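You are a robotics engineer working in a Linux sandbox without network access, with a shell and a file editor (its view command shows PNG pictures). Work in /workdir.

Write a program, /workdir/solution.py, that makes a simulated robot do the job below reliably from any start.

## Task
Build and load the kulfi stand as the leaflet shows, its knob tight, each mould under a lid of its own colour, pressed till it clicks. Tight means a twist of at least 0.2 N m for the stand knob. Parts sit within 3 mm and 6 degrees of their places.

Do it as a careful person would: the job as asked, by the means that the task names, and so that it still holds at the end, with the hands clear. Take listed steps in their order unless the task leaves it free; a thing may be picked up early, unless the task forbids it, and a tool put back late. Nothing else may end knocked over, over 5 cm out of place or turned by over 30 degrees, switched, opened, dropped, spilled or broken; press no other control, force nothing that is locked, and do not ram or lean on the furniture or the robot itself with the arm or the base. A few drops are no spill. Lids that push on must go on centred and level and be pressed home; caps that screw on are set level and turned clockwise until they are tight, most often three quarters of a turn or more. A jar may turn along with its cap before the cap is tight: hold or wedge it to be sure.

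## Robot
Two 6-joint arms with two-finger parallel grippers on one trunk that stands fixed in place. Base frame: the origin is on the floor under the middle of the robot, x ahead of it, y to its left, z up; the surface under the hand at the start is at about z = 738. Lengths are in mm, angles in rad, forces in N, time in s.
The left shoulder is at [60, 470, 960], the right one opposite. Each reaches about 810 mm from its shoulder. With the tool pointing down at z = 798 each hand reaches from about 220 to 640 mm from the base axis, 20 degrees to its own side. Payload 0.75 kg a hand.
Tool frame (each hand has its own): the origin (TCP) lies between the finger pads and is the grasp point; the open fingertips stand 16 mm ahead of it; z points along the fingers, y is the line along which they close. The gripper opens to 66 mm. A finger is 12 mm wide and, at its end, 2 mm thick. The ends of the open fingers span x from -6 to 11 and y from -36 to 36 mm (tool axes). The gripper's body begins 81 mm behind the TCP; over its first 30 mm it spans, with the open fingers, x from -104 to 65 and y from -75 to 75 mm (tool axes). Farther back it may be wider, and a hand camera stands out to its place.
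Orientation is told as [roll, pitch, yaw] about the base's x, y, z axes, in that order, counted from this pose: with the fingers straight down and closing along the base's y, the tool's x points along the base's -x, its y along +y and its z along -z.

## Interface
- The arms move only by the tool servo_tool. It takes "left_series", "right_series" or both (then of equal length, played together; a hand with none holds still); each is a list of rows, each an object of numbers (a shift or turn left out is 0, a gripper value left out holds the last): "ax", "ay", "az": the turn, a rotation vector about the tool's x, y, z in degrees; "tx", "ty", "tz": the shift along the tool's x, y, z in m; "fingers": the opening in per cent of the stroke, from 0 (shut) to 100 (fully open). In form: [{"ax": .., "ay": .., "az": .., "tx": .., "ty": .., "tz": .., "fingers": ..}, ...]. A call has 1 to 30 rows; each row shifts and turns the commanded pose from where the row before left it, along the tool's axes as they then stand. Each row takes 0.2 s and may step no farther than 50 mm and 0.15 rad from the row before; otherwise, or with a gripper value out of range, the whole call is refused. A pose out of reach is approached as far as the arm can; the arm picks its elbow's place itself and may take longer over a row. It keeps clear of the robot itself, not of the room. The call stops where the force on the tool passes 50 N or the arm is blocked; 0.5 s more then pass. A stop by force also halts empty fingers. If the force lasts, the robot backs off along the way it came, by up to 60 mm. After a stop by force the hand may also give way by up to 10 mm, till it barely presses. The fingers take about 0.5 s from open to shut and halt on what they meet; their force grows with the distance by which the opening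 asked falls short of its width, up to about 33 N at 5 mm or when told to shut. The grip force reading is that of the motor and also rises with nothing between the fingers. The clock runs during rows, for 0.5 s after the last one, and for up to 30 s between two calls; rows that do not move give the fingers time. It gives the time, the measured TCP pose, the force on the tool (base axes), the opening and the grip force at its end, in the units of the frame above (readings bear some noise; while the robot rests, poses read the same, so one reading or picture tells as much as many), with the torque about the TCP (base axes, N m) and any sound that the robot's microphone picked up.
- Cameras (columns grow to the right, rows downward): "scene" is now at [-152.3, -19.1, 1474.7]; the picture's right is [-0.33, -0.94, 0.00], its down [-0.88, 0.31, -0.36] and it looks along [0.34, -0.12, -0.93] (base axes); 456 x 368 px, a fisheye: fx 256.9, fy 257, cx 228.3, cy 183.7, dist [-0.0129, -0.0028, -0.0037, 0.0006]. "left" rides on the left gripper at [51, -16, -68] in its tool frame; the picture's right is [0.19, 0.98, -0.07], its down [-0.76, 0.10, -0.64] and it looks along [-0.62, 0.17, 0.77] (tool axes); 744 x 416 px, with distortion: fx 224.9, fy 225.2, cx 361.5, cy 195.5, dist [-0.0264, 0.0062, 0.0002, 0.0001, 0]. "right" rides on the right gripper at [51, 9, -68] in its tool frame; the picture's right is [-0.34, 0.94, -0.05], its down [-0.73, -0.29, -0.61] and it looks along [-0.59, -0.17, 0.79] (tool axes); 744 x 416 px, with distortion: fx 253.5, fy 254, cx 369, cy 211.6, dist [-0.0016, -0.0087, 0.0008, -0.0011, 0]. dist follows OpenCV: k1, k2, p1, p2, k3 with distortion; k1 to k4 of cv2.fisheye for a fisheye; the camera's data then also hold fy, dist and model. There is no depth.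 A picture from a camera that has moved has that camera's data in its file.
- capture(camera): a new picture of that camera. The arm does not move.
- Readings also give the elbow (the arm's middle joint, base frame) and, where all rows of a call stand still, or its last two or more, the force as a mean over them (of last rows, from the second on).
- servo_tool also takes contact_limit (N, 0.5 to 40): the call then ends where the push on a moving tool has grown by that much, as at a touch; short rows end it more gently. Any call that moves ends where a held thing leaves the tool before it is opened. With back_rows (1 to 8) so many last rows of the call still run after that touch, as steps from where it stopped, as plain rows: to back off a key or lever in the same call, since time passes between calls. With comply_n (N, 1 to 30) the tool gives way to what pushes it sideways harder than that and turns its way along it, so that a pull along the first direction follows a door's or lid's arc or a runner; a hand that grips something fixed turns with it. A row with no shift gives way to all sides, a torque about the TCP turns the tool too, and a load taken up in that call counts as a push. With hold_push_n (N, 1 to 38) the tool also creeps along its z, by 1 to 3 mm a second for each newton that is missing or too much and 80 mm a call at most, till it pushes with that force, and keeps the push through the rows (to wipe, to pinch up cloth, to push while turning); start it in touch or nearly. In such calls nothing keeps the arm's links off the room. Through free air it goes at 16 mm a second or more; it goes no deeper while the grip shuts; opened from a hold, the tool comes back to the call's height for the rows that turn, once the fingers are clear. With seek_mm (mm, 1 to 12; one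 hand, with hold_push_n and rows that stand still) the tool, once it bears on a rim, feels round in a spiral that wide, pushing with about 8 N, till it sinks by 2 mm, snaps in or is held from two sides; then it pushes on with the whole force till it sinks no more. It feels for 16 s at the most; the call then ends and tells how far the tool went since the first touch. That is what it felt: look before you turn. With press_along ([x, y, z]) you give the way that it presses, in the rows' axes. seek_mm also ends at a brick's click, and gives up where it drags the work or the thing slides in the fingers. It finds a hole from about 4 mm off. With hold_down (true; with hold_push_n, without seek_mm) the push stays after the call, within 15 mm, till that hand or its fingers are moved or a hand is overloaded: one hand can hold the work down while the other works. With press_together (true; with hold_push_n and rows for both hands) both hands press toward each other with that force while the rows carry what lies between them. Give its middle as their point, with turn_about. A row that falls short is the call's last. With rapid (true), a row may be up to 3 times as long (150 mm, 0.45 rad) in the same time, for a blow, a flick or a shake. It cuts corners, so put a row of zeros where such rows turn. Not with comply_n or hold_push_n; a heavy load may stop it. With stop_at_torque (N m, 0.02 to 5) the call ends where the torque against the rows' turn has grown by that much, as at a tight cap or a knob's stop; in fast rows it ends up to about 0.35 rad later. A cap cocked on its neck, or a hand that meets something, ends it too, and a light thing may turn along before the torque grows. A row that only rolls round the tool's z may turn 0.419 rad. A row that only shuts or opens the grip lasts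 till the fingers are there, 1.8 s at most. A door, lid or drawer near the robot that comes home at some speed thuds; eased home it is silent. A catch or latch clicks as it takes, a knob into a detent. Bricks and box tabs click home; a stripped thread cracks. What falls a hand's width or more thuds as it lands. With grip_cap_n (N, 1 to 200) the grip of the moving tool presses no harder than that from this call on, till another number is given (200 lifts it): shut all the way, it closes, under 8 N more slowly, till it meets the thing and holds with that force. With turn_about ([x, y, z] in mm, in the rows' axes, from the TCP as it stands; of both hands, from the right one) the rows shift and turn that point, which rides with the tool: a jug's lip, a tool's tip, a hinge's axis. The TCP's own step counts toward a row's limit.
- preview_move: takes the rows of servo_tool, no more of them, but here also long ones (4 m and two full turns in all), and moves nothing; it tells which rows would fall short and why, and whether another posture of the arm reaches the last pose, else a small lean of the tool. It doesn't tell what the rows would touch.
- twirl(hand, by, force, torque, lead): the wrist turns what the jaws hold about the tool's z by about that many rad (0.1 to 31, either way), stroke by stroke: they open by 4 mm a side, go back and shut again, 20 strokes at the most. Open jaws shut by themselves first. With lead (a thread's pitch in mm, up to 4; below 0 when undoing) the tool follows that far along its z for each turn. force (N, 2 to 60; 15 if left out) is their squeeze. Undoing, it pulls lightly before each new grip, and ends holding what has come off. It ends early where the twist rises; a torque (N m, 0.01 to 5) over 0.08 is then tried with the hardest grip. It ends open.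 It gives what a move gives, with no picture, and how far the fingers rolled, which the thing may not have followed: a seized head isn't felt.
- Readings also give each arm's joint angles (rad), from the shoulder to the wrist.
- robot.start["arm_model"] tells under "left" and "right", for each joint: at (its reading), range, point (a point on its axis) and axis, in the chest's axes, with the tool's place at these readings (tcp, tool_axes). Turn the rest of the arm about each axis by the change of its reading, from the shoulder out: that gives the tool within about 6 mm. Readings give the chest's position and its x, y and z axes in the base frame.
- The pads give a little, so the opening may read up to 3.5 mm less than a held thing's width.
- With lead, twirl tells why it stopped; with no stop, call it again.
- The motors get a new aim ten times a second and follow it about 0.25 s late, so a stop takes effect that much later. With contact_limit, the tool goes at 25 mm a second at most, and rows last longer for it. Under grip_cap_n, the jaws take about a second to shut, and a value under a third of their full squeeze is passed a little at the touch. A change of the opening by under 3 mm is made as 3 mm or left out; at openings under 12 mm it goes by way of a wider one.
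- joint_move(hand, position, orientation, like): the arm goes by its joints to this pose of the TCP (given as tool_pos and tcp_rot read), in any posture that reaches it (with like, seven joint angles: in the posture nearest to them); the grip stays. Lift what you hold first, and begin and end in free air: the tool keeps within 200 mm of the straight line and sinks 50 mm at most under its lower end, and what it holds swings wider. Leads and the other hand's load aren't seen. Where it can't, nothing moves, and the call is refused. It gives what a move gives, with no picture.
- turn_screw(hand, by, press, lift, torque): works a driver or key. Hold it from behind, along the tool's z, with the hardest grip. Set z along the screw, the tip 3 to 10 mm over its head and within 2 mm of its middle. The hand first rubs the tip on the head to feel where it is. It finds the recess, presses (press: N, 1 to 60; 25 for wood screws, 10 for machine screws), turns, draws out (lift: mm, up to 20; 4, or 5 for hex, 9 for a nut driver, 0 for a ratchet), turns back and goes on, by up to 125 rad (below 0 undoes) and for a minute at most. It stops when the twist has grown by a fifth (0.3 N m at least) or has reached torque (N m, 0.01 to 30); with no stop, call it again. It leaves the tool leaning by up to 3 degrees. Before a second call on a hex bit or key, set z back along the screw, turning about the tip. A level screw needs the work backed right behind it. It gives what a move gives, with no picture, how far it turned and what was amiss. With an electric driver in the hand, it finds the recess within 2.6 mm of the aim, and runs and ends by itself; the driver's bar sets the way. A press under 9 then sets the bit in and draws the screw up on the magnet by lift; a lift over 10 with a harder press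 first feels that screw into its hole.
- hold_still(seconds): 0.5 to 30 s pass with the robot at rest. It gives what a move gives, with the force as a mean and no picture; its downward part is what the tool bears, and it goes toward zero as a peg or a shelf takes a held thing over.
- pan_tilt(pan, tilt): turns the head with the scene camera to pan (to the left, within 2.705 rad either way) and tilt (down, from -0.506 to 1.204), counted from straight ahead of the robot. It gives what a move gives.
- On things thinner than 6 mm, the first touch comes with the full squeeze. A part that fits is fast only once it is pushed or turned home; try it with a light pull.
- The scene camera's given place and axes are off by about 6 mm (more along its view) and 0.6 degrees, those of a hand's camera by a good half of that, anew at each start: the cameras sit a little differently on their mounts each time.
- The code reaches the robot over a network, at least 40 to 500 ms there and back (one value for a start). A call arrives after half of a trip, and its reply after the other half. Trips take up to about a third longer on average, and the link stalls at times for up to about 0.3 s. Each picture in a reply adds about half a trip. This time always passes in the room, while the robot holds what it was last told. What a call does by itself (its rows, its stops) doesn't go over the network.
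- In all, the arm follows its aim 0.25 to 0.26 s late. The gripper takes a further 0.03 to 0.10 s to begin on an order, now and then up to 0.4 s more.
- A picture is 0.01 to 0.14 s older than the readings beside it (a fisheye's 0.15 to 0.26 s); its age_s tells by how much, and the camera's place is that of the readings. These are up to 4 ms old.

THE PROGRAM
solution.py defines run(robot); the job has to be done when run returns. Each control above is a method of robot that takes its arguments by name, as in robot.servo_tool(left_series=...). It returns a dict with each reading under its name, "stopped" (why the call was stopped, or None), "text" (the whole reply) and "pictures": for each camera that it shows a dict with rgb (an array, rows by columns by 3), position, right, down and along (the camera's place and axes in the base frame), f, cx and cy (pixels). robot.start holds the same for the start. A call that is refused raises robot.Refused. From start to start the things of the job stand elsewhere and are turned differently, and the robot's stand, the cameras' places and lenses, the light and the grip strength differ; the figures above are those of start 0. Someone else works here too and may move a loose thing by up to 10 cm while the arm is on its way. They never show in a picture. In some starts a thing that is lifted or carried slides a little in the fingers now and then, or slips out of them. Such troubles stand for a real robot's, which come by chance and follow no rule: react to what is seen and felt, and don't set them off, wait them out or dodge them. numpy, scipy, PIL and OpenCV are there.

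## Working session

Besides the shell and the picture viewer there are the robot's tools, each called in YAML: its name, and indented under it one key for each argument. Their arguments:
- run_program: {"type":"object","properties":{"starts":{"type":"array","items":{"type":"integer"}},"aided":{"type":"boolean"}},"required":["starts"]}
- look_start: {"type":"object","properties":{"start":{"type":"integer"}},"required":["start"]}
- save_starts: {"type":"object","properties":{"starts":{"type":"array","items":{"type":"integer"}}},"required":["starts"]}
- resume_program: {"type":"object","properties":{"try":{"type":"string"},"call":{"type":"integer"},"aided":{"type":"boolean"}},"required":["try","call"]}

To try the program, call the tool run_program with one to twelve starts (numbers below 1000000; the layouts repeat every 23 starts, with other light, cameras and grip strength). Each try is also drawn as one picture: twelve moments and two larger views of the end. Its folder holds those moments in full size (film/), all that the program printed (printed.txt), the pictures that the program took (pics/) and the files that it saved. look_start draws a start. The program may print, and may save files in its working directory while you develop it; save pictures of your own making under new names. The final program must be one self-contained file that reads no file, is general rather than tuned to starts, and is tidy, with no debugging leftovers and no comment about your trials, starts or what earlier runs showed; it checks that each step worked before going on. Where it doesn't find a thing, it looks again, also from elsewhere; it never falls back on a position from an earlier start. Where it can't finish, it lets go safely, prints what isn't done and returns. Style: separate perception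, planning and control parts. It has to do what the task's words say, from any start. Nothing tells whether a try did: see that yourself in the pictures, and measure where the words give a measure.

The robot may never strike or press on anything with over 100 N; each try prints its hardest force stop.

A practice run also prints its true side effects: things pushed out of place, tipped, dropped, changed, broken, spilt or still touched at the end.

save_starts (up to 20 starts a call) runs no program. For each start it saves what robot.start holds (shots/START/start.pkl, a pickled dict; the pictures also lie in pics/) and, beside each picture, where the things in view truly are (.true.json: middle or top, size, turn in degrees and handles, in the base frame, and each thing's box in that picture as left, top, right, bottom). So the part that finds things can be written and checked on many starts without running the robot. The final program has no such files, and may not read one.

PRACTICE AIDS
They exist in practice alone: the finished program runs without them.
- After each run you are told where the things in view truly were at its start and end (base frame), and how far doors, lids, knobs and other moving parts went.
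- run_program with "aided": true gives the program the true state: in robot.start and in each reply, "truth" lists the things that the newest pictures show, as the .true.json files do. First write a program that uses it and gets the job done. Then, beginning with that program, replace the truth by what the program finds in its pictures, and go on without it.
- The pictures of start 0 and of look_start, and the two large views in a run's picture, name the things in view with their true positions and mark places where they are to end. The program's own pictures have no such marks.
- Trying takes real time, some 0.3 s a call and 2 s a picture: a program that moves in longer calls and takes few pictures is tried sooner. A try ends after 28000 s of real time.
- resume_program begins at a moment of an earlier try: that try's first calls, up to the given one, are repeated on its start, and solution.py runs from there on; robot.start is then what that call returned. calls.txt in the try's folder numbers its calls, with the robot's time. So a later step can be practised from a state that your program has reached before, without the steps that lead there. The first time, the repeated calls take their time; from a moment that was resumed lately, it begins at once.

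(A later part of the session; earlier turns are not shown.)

```bash
cd /workdir; grep -n -B10 -A12 '!!!! #339' runs/041_start168/out.txt | cut -c1-200; grep -n -B6 '!!!! #746' runs/041_start168/out.txt | cut -c1-200; sed -n 333,345p runs/041_start168/calls.txt; grep -l "left the tool\|left the fingers" runs/*/out.txt
```

```text
116-CK 6 323 t=763
117-===== 6 green mould t=818
118-  fit recognise green mould [326, 329] sup 0.88 seen 1.00 p [592.8 226.5 748.1] d [-0.5  0.3  0.1] ax [0.4 0.3]
119-  fit recognise green mould [326, 329] sup 0.29 seen 0.86 p [694.9 256.8 750.9] d [-3.3  0.6  2.9] ax [0.3 0.6]
120-  fit recognise green mould [326, 329] sup 0.33 seen 0.37 p [706.4 208.3 749.9] d [-1.9 -0.4  1.9] ax [0.2 0.3]
121-  fit recognise green mould [332] sup 0.76 seen 1.00 p [592.  226.3 747.8] d [-0.8 -0.2 -0.3] ax [0.8 0.2]
122-  fit recognise green mould [326, 329, 332] sup 0.84 seen 1.00 p [592.3 226.2 747.9] d [-0.7 -0.1  0.1] ax [0.7 0.3]
123-  settle #336 tries 3 [-0.12 -0.32 -0.01] trim [ 0. -1.  3. -2.  1.  0.]
124-  take l 6 calls #338 [592.3 226.2 747.9] gap 43.4 M 0.04 Fz 5 lean 15 T None
125-   #339 servo_tool: stopped in row 10 (left hand): the held thing left the tool; the commanded pose is now the measured one
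126:!!!! #339 Fitting the green mould: stopped in row 10 (left hand): the held thing left the tool; the commanded pose is now the measured one.
127-  fit recognise stand [346, 349] sup 0.78 seen 0.81 p [327.4  23.7 742.6] d [-0.5  0.1 -0.4] ax [0.1 0.2]
128-  fit recognise stand [346, 349] sup 0.78 seen 0.81 p [327.4  23.7 742.6] d [-0.5  0.1 -0.4] ax [0.1 0.2]
129-  fit recognise stand [346, 349] sup 0.78 seen 0.81 p [327.4  23.7 742.6] d [-0.5  0.1 -0.4] ax [0.1 0.2]
130-  fit recognise green mould [352, 355] sup 0.18 seen 0.80 p [667.2 258.4 740. ] d [-3.6  3.2 -0.6] ax [ 1.2 -1. ]
131-  fit recognise green mould [352, 355] sup 0.19 seen 0.88 p [700.6 262.  741.8] d [-0.3  1.8  1.2] ax [-0.1 -0.8]
132-  fit recognise green mould [352, 355] sup 0.29 seen 1.00 p [614.3 227.9 739.4] d [ 1.   0.1 -1.2] ax [-0.  -0.4]
133-  fit recognise green mould [352, 355] sup 0.27 seen 0.85 p [697.  258.9 747.6] d [1.2 1.2 3. ] ax [-1.2 -0.9]
134-  fit recognise green mould [352, 355] sup 0.36 seen 0.79 p [655.2 250.4 744.2] d [-10.7  -2.4  -0.4] ax [6.2 2.1]
135-  fit recognise green mould [352, 355] sup 0.20 seen 1.00 p [607.2 219.  744.2] d [-1.1 -6.2 -0.5] ax [0.3 3.6]
136-  fit recognise green mould [352, 355] sup 0.36 seen 0.87 p [599.2 186.6 755.6] d [-1.6  1.3  1. ] ax [39.9 40.7]
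137-  fit recognise green mould [352, 355] sup 0.28 seen 0.92 p [597.4 191.3 762.8] d [ 1.6 -1.5  8.2] ax [39.6 41. ]
138-  fit recognise green mould [352, 355] sup 0.26 seen 0.85 p [594.1 194.9 761. ] d [-1.7  2.1  6.4] ax [47.  32.7]
718-  fit recognise stand [737, 740] sup 0.76 seen 0.79 p [327.3  23.8 742.7] d [ 0.  -0.  -0.3] ax [0.1 0.2]
719-  fit recognise stand [737, 740] sup 0.76 seen 0.79 p [327.3  23.8 742.8] d [ 0.  -0.  -0.3] ax [0.1 0.2]
720-  fit recognise stand [737, 740] sup 0.76 seen 0.79 p [327.3  23.8 742.7] d [ 0.  -0.  -0.3] ax [0.1 0.2]
721-  fit recognise green mould [743, 746] sup 0.71 seen 0.95 p [588.7 217.7 804.3] d [ 0.4 -0.  -0.5] ax [46.9 24.9]
722-  fit recognise green mould [743, 746] sup 0.28 seen 0.92 p [616.2 227.5 795.4] d [ 0.3 -2.8 -9.3] ax [46.7 26.6]
723-  fit recognise green mould [743, 746] sup 0.23 seen 0.97 p [564.4 200.1 799.8] d [ 1.1  2.3 -5. ] ax [47.1 25.4]
724:!!!! #746 Fitting the green mould: no grip suits its seat.
333 841.8 s servo_tool
334 845.0 s servo_tool
335 848.3 s servo_tool
336 851.5 s servo_tool
337 854.5 s servo_tool
338 856.3 s servo_tool
339 859.8 s servo_tool
340 861.5 s servo_tool
341 863.5 s servo_tool
342 867.6 s servo_tool
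343 869.7 s servo_tool
344 874.5 s servo_tool
345 875.7 s joint_move
runs/020_start3/out.txt
runs/028_start3/out.txt
runs/030_start101/out.txt
runs/030_start18/out.txt
runs/034_start116/out.txt
runs/041_start168/out.txt
```

```bash
cd /workdir/dev && python show.py 041_start168 500 2 332fr 352fr 355fr 743r 746r 746; cd ..; grep -B3 "left the tool\|left the fingers" runs/0{28_start3,30_start101,30_start18}/out.txt | cut -c1-200 | head -30; ls runs/041_start168/film
```

```text
runs/028_start3/out.txt-  fit recognise stand [63, 66, 69] sup 0.95 seen 0.69 p [585.8  22.1 741.4] d [ 0.1  0.9 -0.3] ax [0.3 0.3]
runs/028_start3/out.txt-  settle #74 tries 4 [ 0.92 -1.08  1.77] trim [ 1. -7.  8.  0. -5. -1.]
runs/028_start3/out.txt-  take l 7 calls #76 [585.8  22.1 741.4] gap 7.7 M -0.12 Fz 5 lean 35 T ([590.0, 19.0, 788.0], 0, 745.0)
runs/028_start3/out.txt:   #78 servo_tool: stopped in row 18 (left hand): the held thing left the tool; the commanded pose is now the measured one
runs/028_start3/out.txt-  drag l 2 calls #78 [342.9  23.  745.9] gap 0.0 M -0.17 Fz -0 to [320.   20.  741.5]
runs/028_start3/out.txt:!!!! #82 Fitting the tube: stopped in row 18 (left hand): the held thing left the tool; the commanded pose is now the measured one.
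--
runs/030_start101/out.txt-  fit recognise stand [732, 735] sup 0.57 seen 0.34 p [308.6  10.3 744.8] d [0.6 2.  0.3] ax [-0.1 -0.2]
runs/030_start101/out.txt-  fit recognise stand [732, 735] sup 0.57 seen 0.34 p [308.6  10.3 744.8] d [-1.4 -0.   0.4] ax [-0.1 -0.1]
runs/030_start101/out.txt-  fit recognise stand [732, 735] sup 0.57 seen 0.34 p [308.6  10.3 744.8] d [-1.4 -0.   0.3] ax [-0.1 -0.2]
runs/030_start101/out.txt:   #738 servo_tool: heard: thud / stopped in row 9 (left hand): the held thing left the tool; the commanded pose is now the measured one
runs/030_start101/out.txt:!!!! #738 Fitting the yellow lid: stopped in row 9 (left hand): the held thing left the tool; the commanded pose is now the measured one.
--
runs/030_start18/out.txt-  regrip r 5 calls #233 [322.3  26.1 830.4] gap 28.2 M -0.03 Fz 3
runs/030_start18/out.txt-  regrip r 5 calls #241 [322.8  24.7 831.4] gap 28.1 M -0.04 Fz 0
runs/030_start18/out.txt-  regrip r 5 calls #249 [322.6  27.4 832.7] gap 27.0 M -0.04 Fz 0
runs/030_start18/out.txt:   #252 servo_tool: stopped in row 6 (right hand): the held thing left the tool; the commanded pose is now the measured one
runs/030_start18/out.txt-  screw r 51 calls #252 [334.4  17.5 831.9] gap 0.0 M -0.02 Fz 2
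runs/030_start18/out.txt:!!!! #256 Fitting the knob: stopped in row 6 (right hand): the held thing left the tool; the commanded pose is now the measured one.
00_0s.png
01_52s.png
02_101s.png
03_192s.png
04_312s.png
05_494s.png
06_758s.png
07_944s.png
08_1177s.png
09_1479s.png
10_1837s.png
11_2206s.png
```

View /workdir/v/a.png

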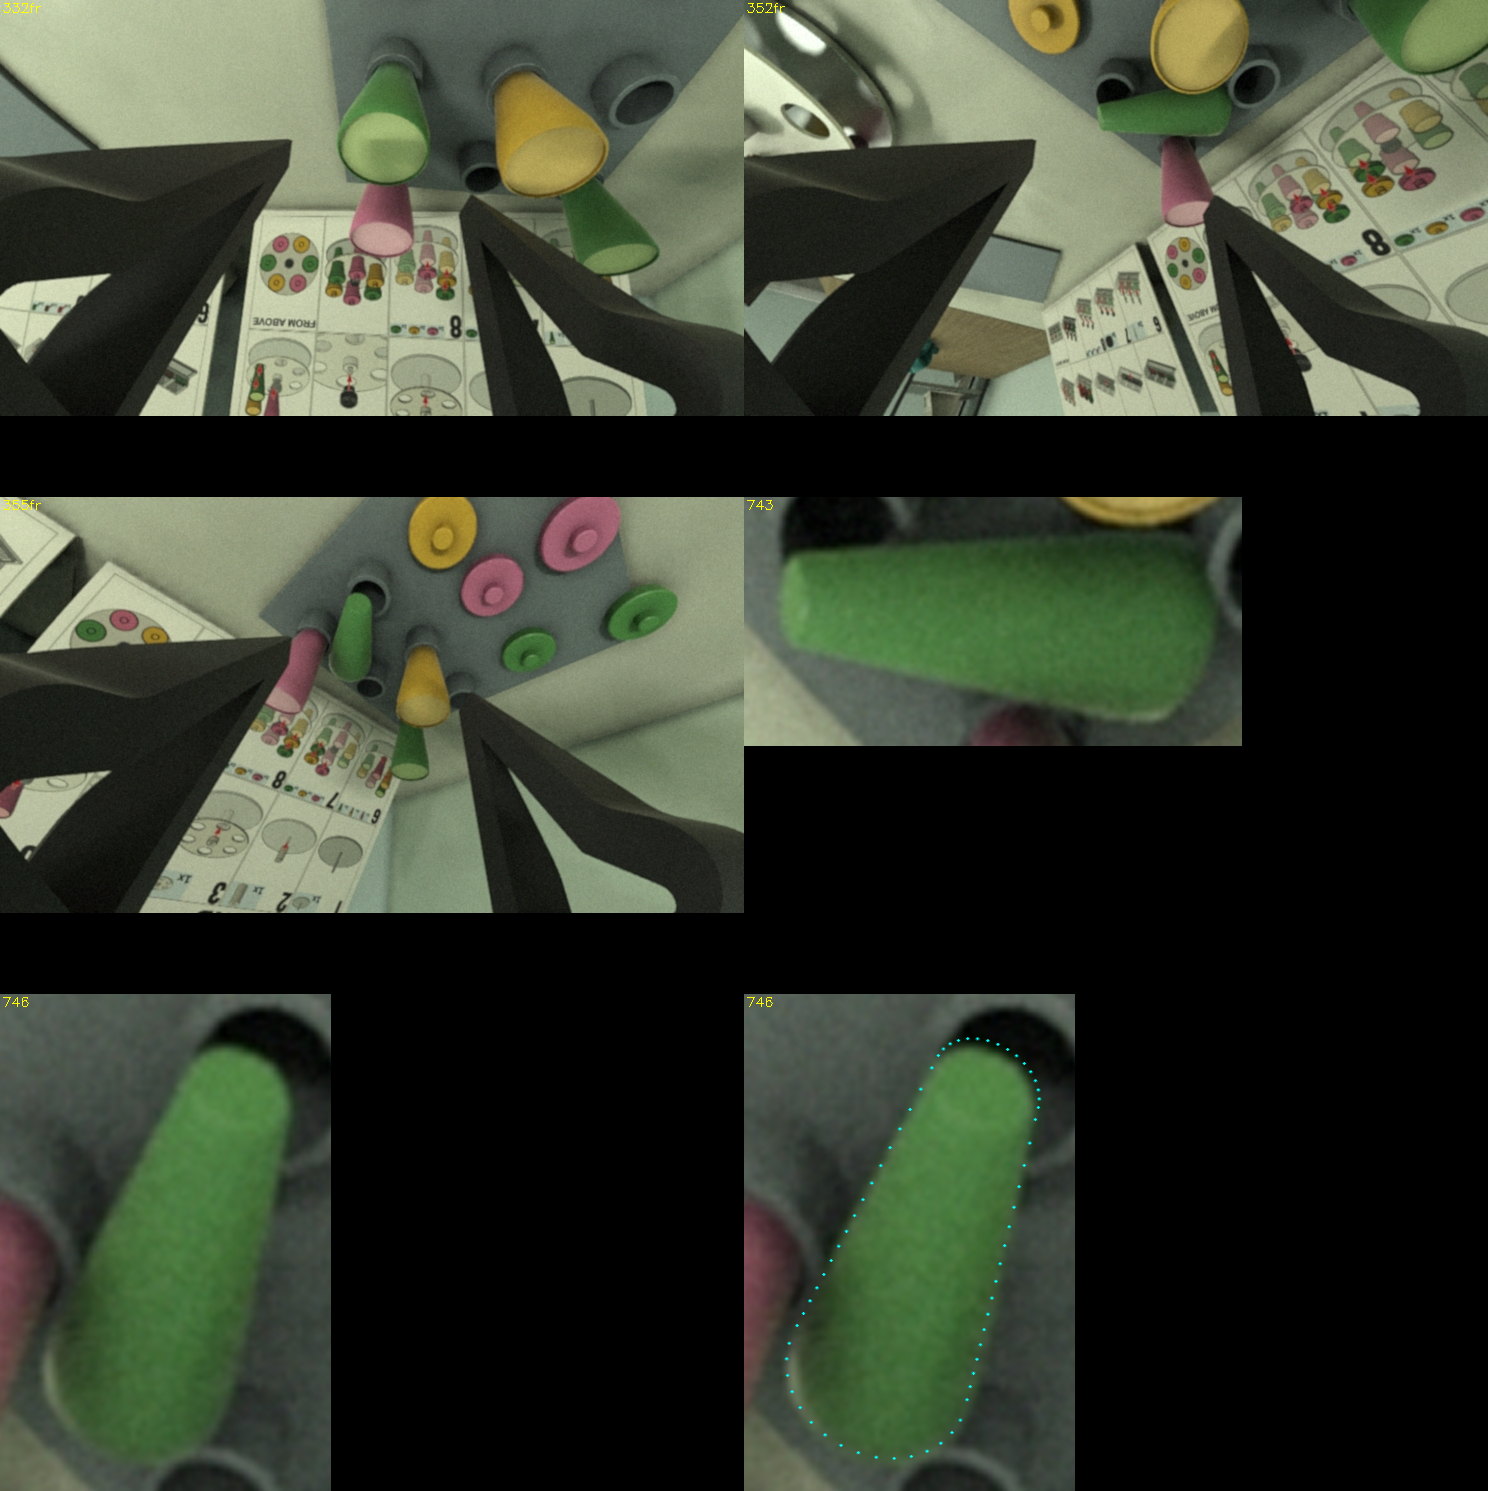

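```bash
cd /workdir; cp -r src src_041; grep -n "kind.grip\|UPTURNED\|LYING\|plan_grasp\|plan_turn_over" src/*.py | cut -c1-170; sed -n 1,75p src/a_geometry.py; cat dev/drops.py dev/resync.py dev/t11.py
```

```text
src/c_parts.py:40:UPTURNED_LID = LID._replace(grip=(22.5, 5))
src/c_parts.py:43:LYING = {"tube": (90 * DEG, cone(10.3, 0, 10.3, 42.2, "any", 24)),
src/c_parts.py:59:        lies = self.kind.name in LYING and self.pose.R[2, 2] < 0.5
src/c_parts.py:61:                for edge in (LYING[self.kind.name][1] if lies else self.kind.edges)]
src/f_tracking.py:33:    if pose or part.kind.name not in LYING:
src/f_tracking.py:35:    lying = Part(part.kind, part.colour, part.scale, Pose(np.zeros(3), about(1, LYING[part.kind.name][0])))
src/f_tracking.py:54:                part.kind.grip[1], reaches=(10, 7, 4, 3, 2, 2), slack=part.slack)
src/g_planning.py:64:    gap = 2 * load.kind.grip[0] * load.scale
src/g_planning.py:83:    return Pose(part.kind.grip[1] * part.scale * UP - axes @ {"knob": ON_AXIS, "base": DEEP}.get(part.kind.name, PAD), axes)
src/g_planning.py:88:    return 2 * part.kind.grip[0] * part.scale + 13
src/g_planning.py:108:def plan_grasp(model, room, part, target, steepest=60, pull=(0, 0, 0), roll=0.0):
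src/g_planning.py:119:def plan_turn_over(model, room, lid, place):
src/g_planning.py:123:        grasp = plan_grasp(model, room, lid, tipped)
src/h_control.py:62:        return -4.5 < self.gap() - 2 * part.kind.grip[0] * part.scale < 2.5
src/h_control.py:188:    above = grasp.moved(UP * (part.height - part.kind.grip[1] * part.scale + 10))
src/j_job.py:70:            grasp = plan_grasp(arm.model, bench.room(handle, 0), handle, handle.pose.moved(way), pull=unit(way))
src/j_job.py:127:            if grasp := plan_grasp(arm.model, bench.room(part, 0), part, target, steepest, roll=4 * bench.skew * DEG):
src/j_job.py:134:        arm, lid.kind = self.bench.free_arms(lid.pose.p)[0], UPTURNED_LID
src/j_job.py:136:            grasp, tipped = plan_turn_over(arm.model, self.bench.room(lid, 0), lid, place)
src/j_job.py:151:        planned = part.at(part.kind.grip[1])
src/j_job.py:160:        take(arm, part, grasp.moved(part.at(part.kind.grip[1]) - planned))
"""Builds and loads the kulfi stand.

Lengths are in mm and angles in rad. Part measures are given for a disc of 162 mm and are
multiplied by the scale that is found at run time.
"""
import itertools
from collections import Counter, namedtuple
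from contextlib import suppress
from functools import lru_cache

import cv2
import numpy as np
from scipy.spatial.transform import Rotation

# ----------------------------------------------------------------------------------------------
# Geometry and arm kinematics
# ----------------------------------------------------------------------------------------------

UP = np.array([0.0, 0.0, 1.0])
TOOL_DOWN = np.diag([-1.0, 1.0, -1.0])
DEG = np.pi / 180
HANDS = ("left", "right")


def turn(vector):
    """Rotation matrix of a rotation vector (or a stack of them)."""
    return Rotation.from_rotvec(vector).as_matrix()


def turn_vector(matrix):
    return Rotation.from_matrix(matrix).as_rotvec()


def about(axis, angle):
    """Rotation matrices about the coordinate axis 0, 1 or 2, for any shape of angles."""
    cos, sin = np.cos(angle), np.sin(angle)
    i, j = (axis + 1) % 3, (axis + 2) % 3
    matrix = np.zeros(np.shape(angle) + (3, 3))
    matrix[..., axis, axis] = 1
    matrix[..., i, i] = matrix[..., j, j] = cos
    matrix[..., j, i], matrix[..., i, j] = sin, -sin
    return matrix


def heading(angle):
    """Level unit vectors for angles counted from the base's x axis."""
    return np.stack([np.cos(angle), np.sin(angle), np.zeros(np.shape(angle))], -1)


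def bearing(vector):
    return np.arctan2(vector[1], vector[0])


def wrap(angle, period=2 * np.pi):
    return (angle + period / 2) % period - period / 2


def length(vector):
    return np.linalg.norm(vector, axis=-1)


def unit(vector):
    return vector / np.maximum(length(vector), 1e-9)[..., None]


def level(vector):
    return np.asarray(vector) * [1.0, 1.0, 0.0]


def swing(start, end):
    """The shortest rotation that takes one direction into another."""
    normal = np.cross(start, end)
    return turn(unit(normal) * np.arctan2(length(normal), np.dot(start, end)))


DROPPED=set()
_aim=Job.aim
def aim(s,arm,seat):
    b=s.bench;k=len(b.stand.parts);rng=np.random.default_rng(int(b.stand.scale*1e6))
    plan={int(rng.integers(1,4)):'way',4:'way',int(rng.integers(5,10)):'way',10:'way',11:'seat',13:'way',14:'seat'}
    how=plan.get(k) if k not in DROPPED else None
    if how is None: return _aim(s,arm,seat)
    DROPPED.add(k)
    if how=='way':
        mouth=Pose(seat.mouth().p,s.carry(arm,[seat.rest()],seat.fitting.roll).R)
        up,across,_=route(arm.model,b.room(),arm.points(),arm.goal_pose(),mouth.moved(22*UP)@arm.hold)
        arm.follow([up,across[:int(np.random.default_rng(k+int(b.stand.scale*1e6)).integers(4,17))]])
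    else:
        m=_aim(s,arm,seat);hover(arm,m.moved([3,2,0]),1,above=6)
    log('DROP',how,brief(arm));ld=arm.load;arm.load=None;arm.grip(66);arm.grip(0);arm.load=ld
    raise Trouble('dropped on purpose')
Job.aim=aim
_begin=begin
def begin(robot):
    job,X=_begin(robot)
    for a in job.bench.arms: a.reading=robot.start;a.aim=a.goal=a.angles();a.trim=np.zeros(6);a.anchor();a.grip(OPEN)
    job.bench.away=set(job.bench.arms)
    for p in job.bench.parts: p.__dict__.pop('edges',None)
    return job,X
from common import *
import json
for s in map(int,sys.argv[1:]):
    st=pickle.load(open(f'/workdir/shots/{s}/start.pkl','rb'))
    T=[t for t in json.load(open(glob.glob(f'/workdir/shots/{s}/pics/*scene.true.json')[0]))['things'] if 'board' not in t['name']]
    L,R=ArmModel(st,'left'),ArmModel(st,'right');P=true_parts(T);g=lambda k:next(p for p in P if p.kind is k);base=g(BASE);z=base.pose.p[2];S=Stand(base)
    oth=lambda *q:[p for p in P if p not in q]
    lean=lambda G:'--' if G is None else '%d'%round(np.arcsin(-G.R[2,0])/DEG)
    pl=stand_place(L,R,S,oth(base),14);way=pl.p-base.pose.p;m=min((L,R),key=lambda m:length(m.shoulder-base.pose.p))
    out=[s,'u%.2f'%base.scale,pl.p[:2],lean(plan_grasp(m,Room(z,oth(base)),base,pl,pull=unit(way)))];S.pose=pl
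    def do(seat,m):
        G=plan_grasp(m,Room(z,oth(seat.part)),seat.part,seat.rest(),seat.fitting.steepest);o=lean(G)
        if G is None: o+='(%s)'%lean(plan_grasp(m,Room(z,oth(seat.part)),seat.part,spare_places(seat.part,oth(seat.part),z)[0]))
        else:
            c=Room(z,oth(seat.part)).clearance(G.at(hand_points(m,opening(seat.part))))
            if c<5: o+='c%.0f'%c
            w=G.at(hand_points(m,66))[:,1].max()
            if w>565: o+='w%.0f'%w
            if not route(m,Room(z+CUPS,P),hand_points(m,66),Pose(np.array([400,np.sign(m.shoulder[1])*250,950.]),TOOL_DOWN),G.moved(-50*G.R[:,2])): o+='NOWAY'
        seat.part.pose=seat.rest();S.parts.append(seat.part);return o
    out+=['|']+[do(Seat(g(k),base),R) for k in (TUBE,DISC,KNOB)]
    near=lambda k,c:min((p for p in oth(*S.parts) if p.kind is k and p.colour==c),key=lambda p:length(p.pose.p-L.shoulder))
    first=[lean(plan_grasp(L,Room(z,oth(p)),p,Seat(p,g(DISC),loading_holes(g(DISC),L)[0]).rest())) for p in (near(MOULD,c) for c in COLOURS)]
    out+=['|',*first,'|']+[do(Seat(near(MOULD,c),g(DISC),h),L) for c,h in zip(COLOURS*2,loading_holes(g(DISC),L))]
    out+=['|']+[do(Seat(near(LID,m.colour),m),L) for m in S.parts[4:10]]
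    print(*out,flush=True)
```

```bash
cd /workdir/dev && sed -n 76,170p ../src/a_geometry.py; grep -h "DROP\|!!!!" ../runs/034_start11[3-8]/out.txt | grep -B1 "mould: dropped" | cut -c1-100; for r in 113 114 115 116 117 118; do echo $r; grep -E "recognise [a-z]+ mould \[[0-9]+, [0-9]+\] sup 0\.[6-9].*ax \[ *-?[0-9.]+ +-?[0-9.]+ *\]" ../runs/034_start$r/out.txt | awk -F'ax' '{split($2,a,/[][ ]+/); if (a[2]^2+a[3]^2>400) print}' | cut -c1-140 | awk '!s[$3 $5]++' | head -4; done
```

```text
class Pose(namedtuple("Pose", "p R")):
    """A place and the axes that go with it."""

    def __matmul__(self, other):
        return Pose(self.at(other.p), self.R @ other.R)

    def at(self, local):
        return self.p + np.asarray(local, float) @ self.R.T

    def local(self, point):
        return (np.asarray(point, float) - self.p) @ self.R

    def inverse(self):
        return Pose(-self.p @ self.R, self.R.T)

    def moved(self, shift):
        return Pose(self.p + shift, self.R)


def upright(point, yaw=0.0):
    return Pose(np.array(point, float), about(2, yaw))


def tool_axes(yaw, lean=0.0):
    """Fingers down with a level closing line, leaning so that their tips point toward yaw."""
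    return about(2, yaw) @ about(1, -lean) @ TOOL_DOWN


class Kinematics:
    """A six-joint arm with a spherical wrist, measured off the robot's own arm model."""

    MOVING = [0, 1, 3, 4, 5, 6]
    ELBOW_BEND = 0.44       # the least at which the readings can be trusted
    WRIST_BEND = 0.33       # the least that keeps the forearm from spinning

    def __init__(self, model, chest):
        points = np.array(model["point"]) + chest
        mirror = np.sign(model["axis"][0][2])
        self.signs = np.array([mirror, 1, 1, mirror, 1, mirror])
        self.limits = np.array(model["range"])[self.MOVING]
        self.shoulder = points[1]
        angles = self.joints(model["at"])
        self.upper = (points[3] - points[1]) @ about(2, angles[0]) @ about(1, angles[1]) * [1, 0, 1]
        self.fore = length(points[5] - points[3])
        self.hand = length(np.array(model["tcp"]) + chest - points[5])

    def joints(self, reading):
        return np.array(reading)[self.MOVING] * self.signs

    def chain(self, q):
        """Tool pose, joint axes and points on them, for one set of angles or a stack of them."""
        waist = about(2, q[..., 0])
        upper = waist @ about(1, q[..., 1])
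        fore = upper @ about(1, q[..., 2])
        rolled = fore @ about(2, q[..., 3])
        tool = rolled @ about(1, q[..., 4]) @ about(2, q[..., 5])
        elbow = self.shoulder + upper @ self.upper
        wrist = elbow + fore[..., 2] * self.fore
        shoulder = np.broadcast_to(self.shoulder, elbow.shape)
        axes = [waist[..., 2], waist[..., 1], waist[..., 1], fore[..., 2], rolled[..., 1], tool[..., 2]]
        points = [shoulder, shoulder, elbow, wrist, wrist, wrist]
        return Pose(wrist + tool[..., 2] * self.hand, tool), np.stack(axes, -2), np.stack(points, -2)

    def forward(self, q):
        return self.chain(q)[0]

    def jacobian(self, q, point):
        """Shift of a point on the tool (three rows) and the tool's turn (three rows) by joint."""
        _, axes, points = self.chain(q)
        return np.concatenate([np.cross(axes, point[..., None, :] - points), axes], -1).swapaxes(-1, -2)

    def inverse(self, pose, bend=0.3):
        """Elbow-up joint angles for a tool pose; out of reach, those of the arm stretched up to a bend."""
        wrist = pose.p - pose.R[:, 2] * self.hand - self.shoulder
        upper = length(self.upper)
        span = min(length(wrist), (upper + self.fore) * np.cos(bend / 2))
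        slope = np.arctan2(length(wrist[:2]), wrist[2])
        rise = np.arccos(np.clip((upper**2 + span**2 - self.fore**2) / (2 * upper * span), -1, 1))
        fall = np.arccos(np.clip((self.fore**2 + span**2 - upper**2) / (2 * self.fore * span), -1, 1))
        waist = bearing(wrist)
        shoulder = slope - rise - np.arctan2(self.upper[0], self.upper[2])
        rest = (about(2, waist) @ about(1, slope + fall)).T @ pose.R
        return np.array([waist, shoulder, slope + fall - shoulder, np.arctan2(rest[1, 2], rest[0, 2]),
                         np.arccos(np.clip(rest[2, 2], -1, 1)), np.arctan2(rest[2, 1], -rest[2, 0])])

    def margin(self, q):
        """The least angle that any joint has to spare; negative for the stretched arm."""
        low, high = (self.limits + [0.04, -0.04]).T
        low[2] = np.arctan2(self.upper[0], self.upper[2]) + self.ELBOW_BEND
        low[3], high[3], low[4] = -2.2, 2.2, self.WRIST_BEND
        return min((q - low).min(), (high - q).min())


DROP way #311 [542.9 149.3 870.4] gap 40.3 M -0.02 Fz 2
!!!! #313 Fitting the pink mould: dropped on purpose.
--
DROP way #344 [475.7 141.  867.5] gap 38.6 M 0.00 Fz -4
!!!! #346 Fitting the yellow mould: dropped on purpose.
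DROP way #458 [443.8 177.1 866.3] gap 39.2 M 0.01 Fz 1
!!!! #460 Fitting the yellow mould: dropped on purpose.
--
DROP way #387 [515.6 251.2 862.1] gap 37.7 M 0.00 Fz 1
!!!! #389 Fitting the yellow mould: dropped on purpose.
--
DROP way #495 [553.3 289.9 874.6] gap 37.6 M -0.03 Fz -7
!!!! #497 Fitting the yellow mould: dropped on purpose.
DROP way #639 [547.8 197.1 826.9] gap 37.4 M 0.02 Fz -1
!!!! #641 Fitting the pink mould: dropped on purpose.
--
DROP way #406 [496.7 149.7 862.9] gap 39.4 M -0.03 Fz 3
!!!! #408 Fitting the yellow mould: dropped on purpose.
113
  fit recognise pink mould [326, 329] sup 0.86 seen 0.98 p [544.7 142.4 745.9] d [ 4.3 -1.7 -4.6] ax [ -2.2 -57. ]
  fit recognise pink mould [339, 342] sup 0.87 seen 0.98 p [544.7 142.3 745.9] d [ 0.1 -0.1 -0.1] ax [ -2.3 -57. ]
  fit recognise pink mould [352, 355] sup 0.84 seen 0.98 p [544.8 142.2 745.6] d [ 0.1 -0.1 -0.3] ax [ -2.3 -57. ]
  fit recognise pink mould [365, 368] sup 0.86 seen 0.98 p [544.4 142.5 746.5] d [-0.4  0.4  0.9] ax [ -2.2 -57. ]
114
  fit recognise yellow mould [473, 476] sup 0.78 seen 1.00 p [449.7 154.1 751.2] d [-0.2 -2.4 -2.4] ax [ 13.1 -55.7]
115
  fit recognise yellow mould [402, 405] sup 0.85 seen 0.79 p [519.6 236.1 755.1] d [-1.2  2.9  3.7] ax [57.1  2.3]
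  fit recognise yellow mould [415, 418] sup 0.75 seen 0.78 p [519.3 236.1 755.9] d [-0.3  0.1  0.7] ax [57.1  2. ]
  fit recognise yellow mould [428, 431] sup 0.78 seen 0.79 p [519.5 236.  755.8] d [ 0.2 -0.1 -0.1] ax [57.1  2. ]
  fit recognise yellow mould [441, 444] sup 0.81 seen 0.78 p [519.4 236.  756.1] d [-0.1 -0.1  0.2] ax [57.1  1.9]
116
  fit recognise yellow mould [510, 513] sup 0.82 seen 0.56 p [554.4 215.7 763.4] d [-1.5  0.8  0.2] ax [-32.7 -47. ]
117
  fit recognise yellow mould [421, 424] sup 0.77 seen 1.00 p [498.  144.2 746.1] d [ 0.9 -2.6 -4.6] ax [ 17.4 -54.2]
  fit recognise yellow mould [434, 437] sup 0.76 seen 1.00 p [498.1 144.1 746.3] d [ 0.1 -0.1  0.1] ax [ 17.3 -54.2]
  fit recognise yellow mould [447, 450] sup 0.74 seen 1.00 p [497.9 144.2 747.1] d [-0.2  0.1  0.8] ax [ 17.5 -54.2]
118
```

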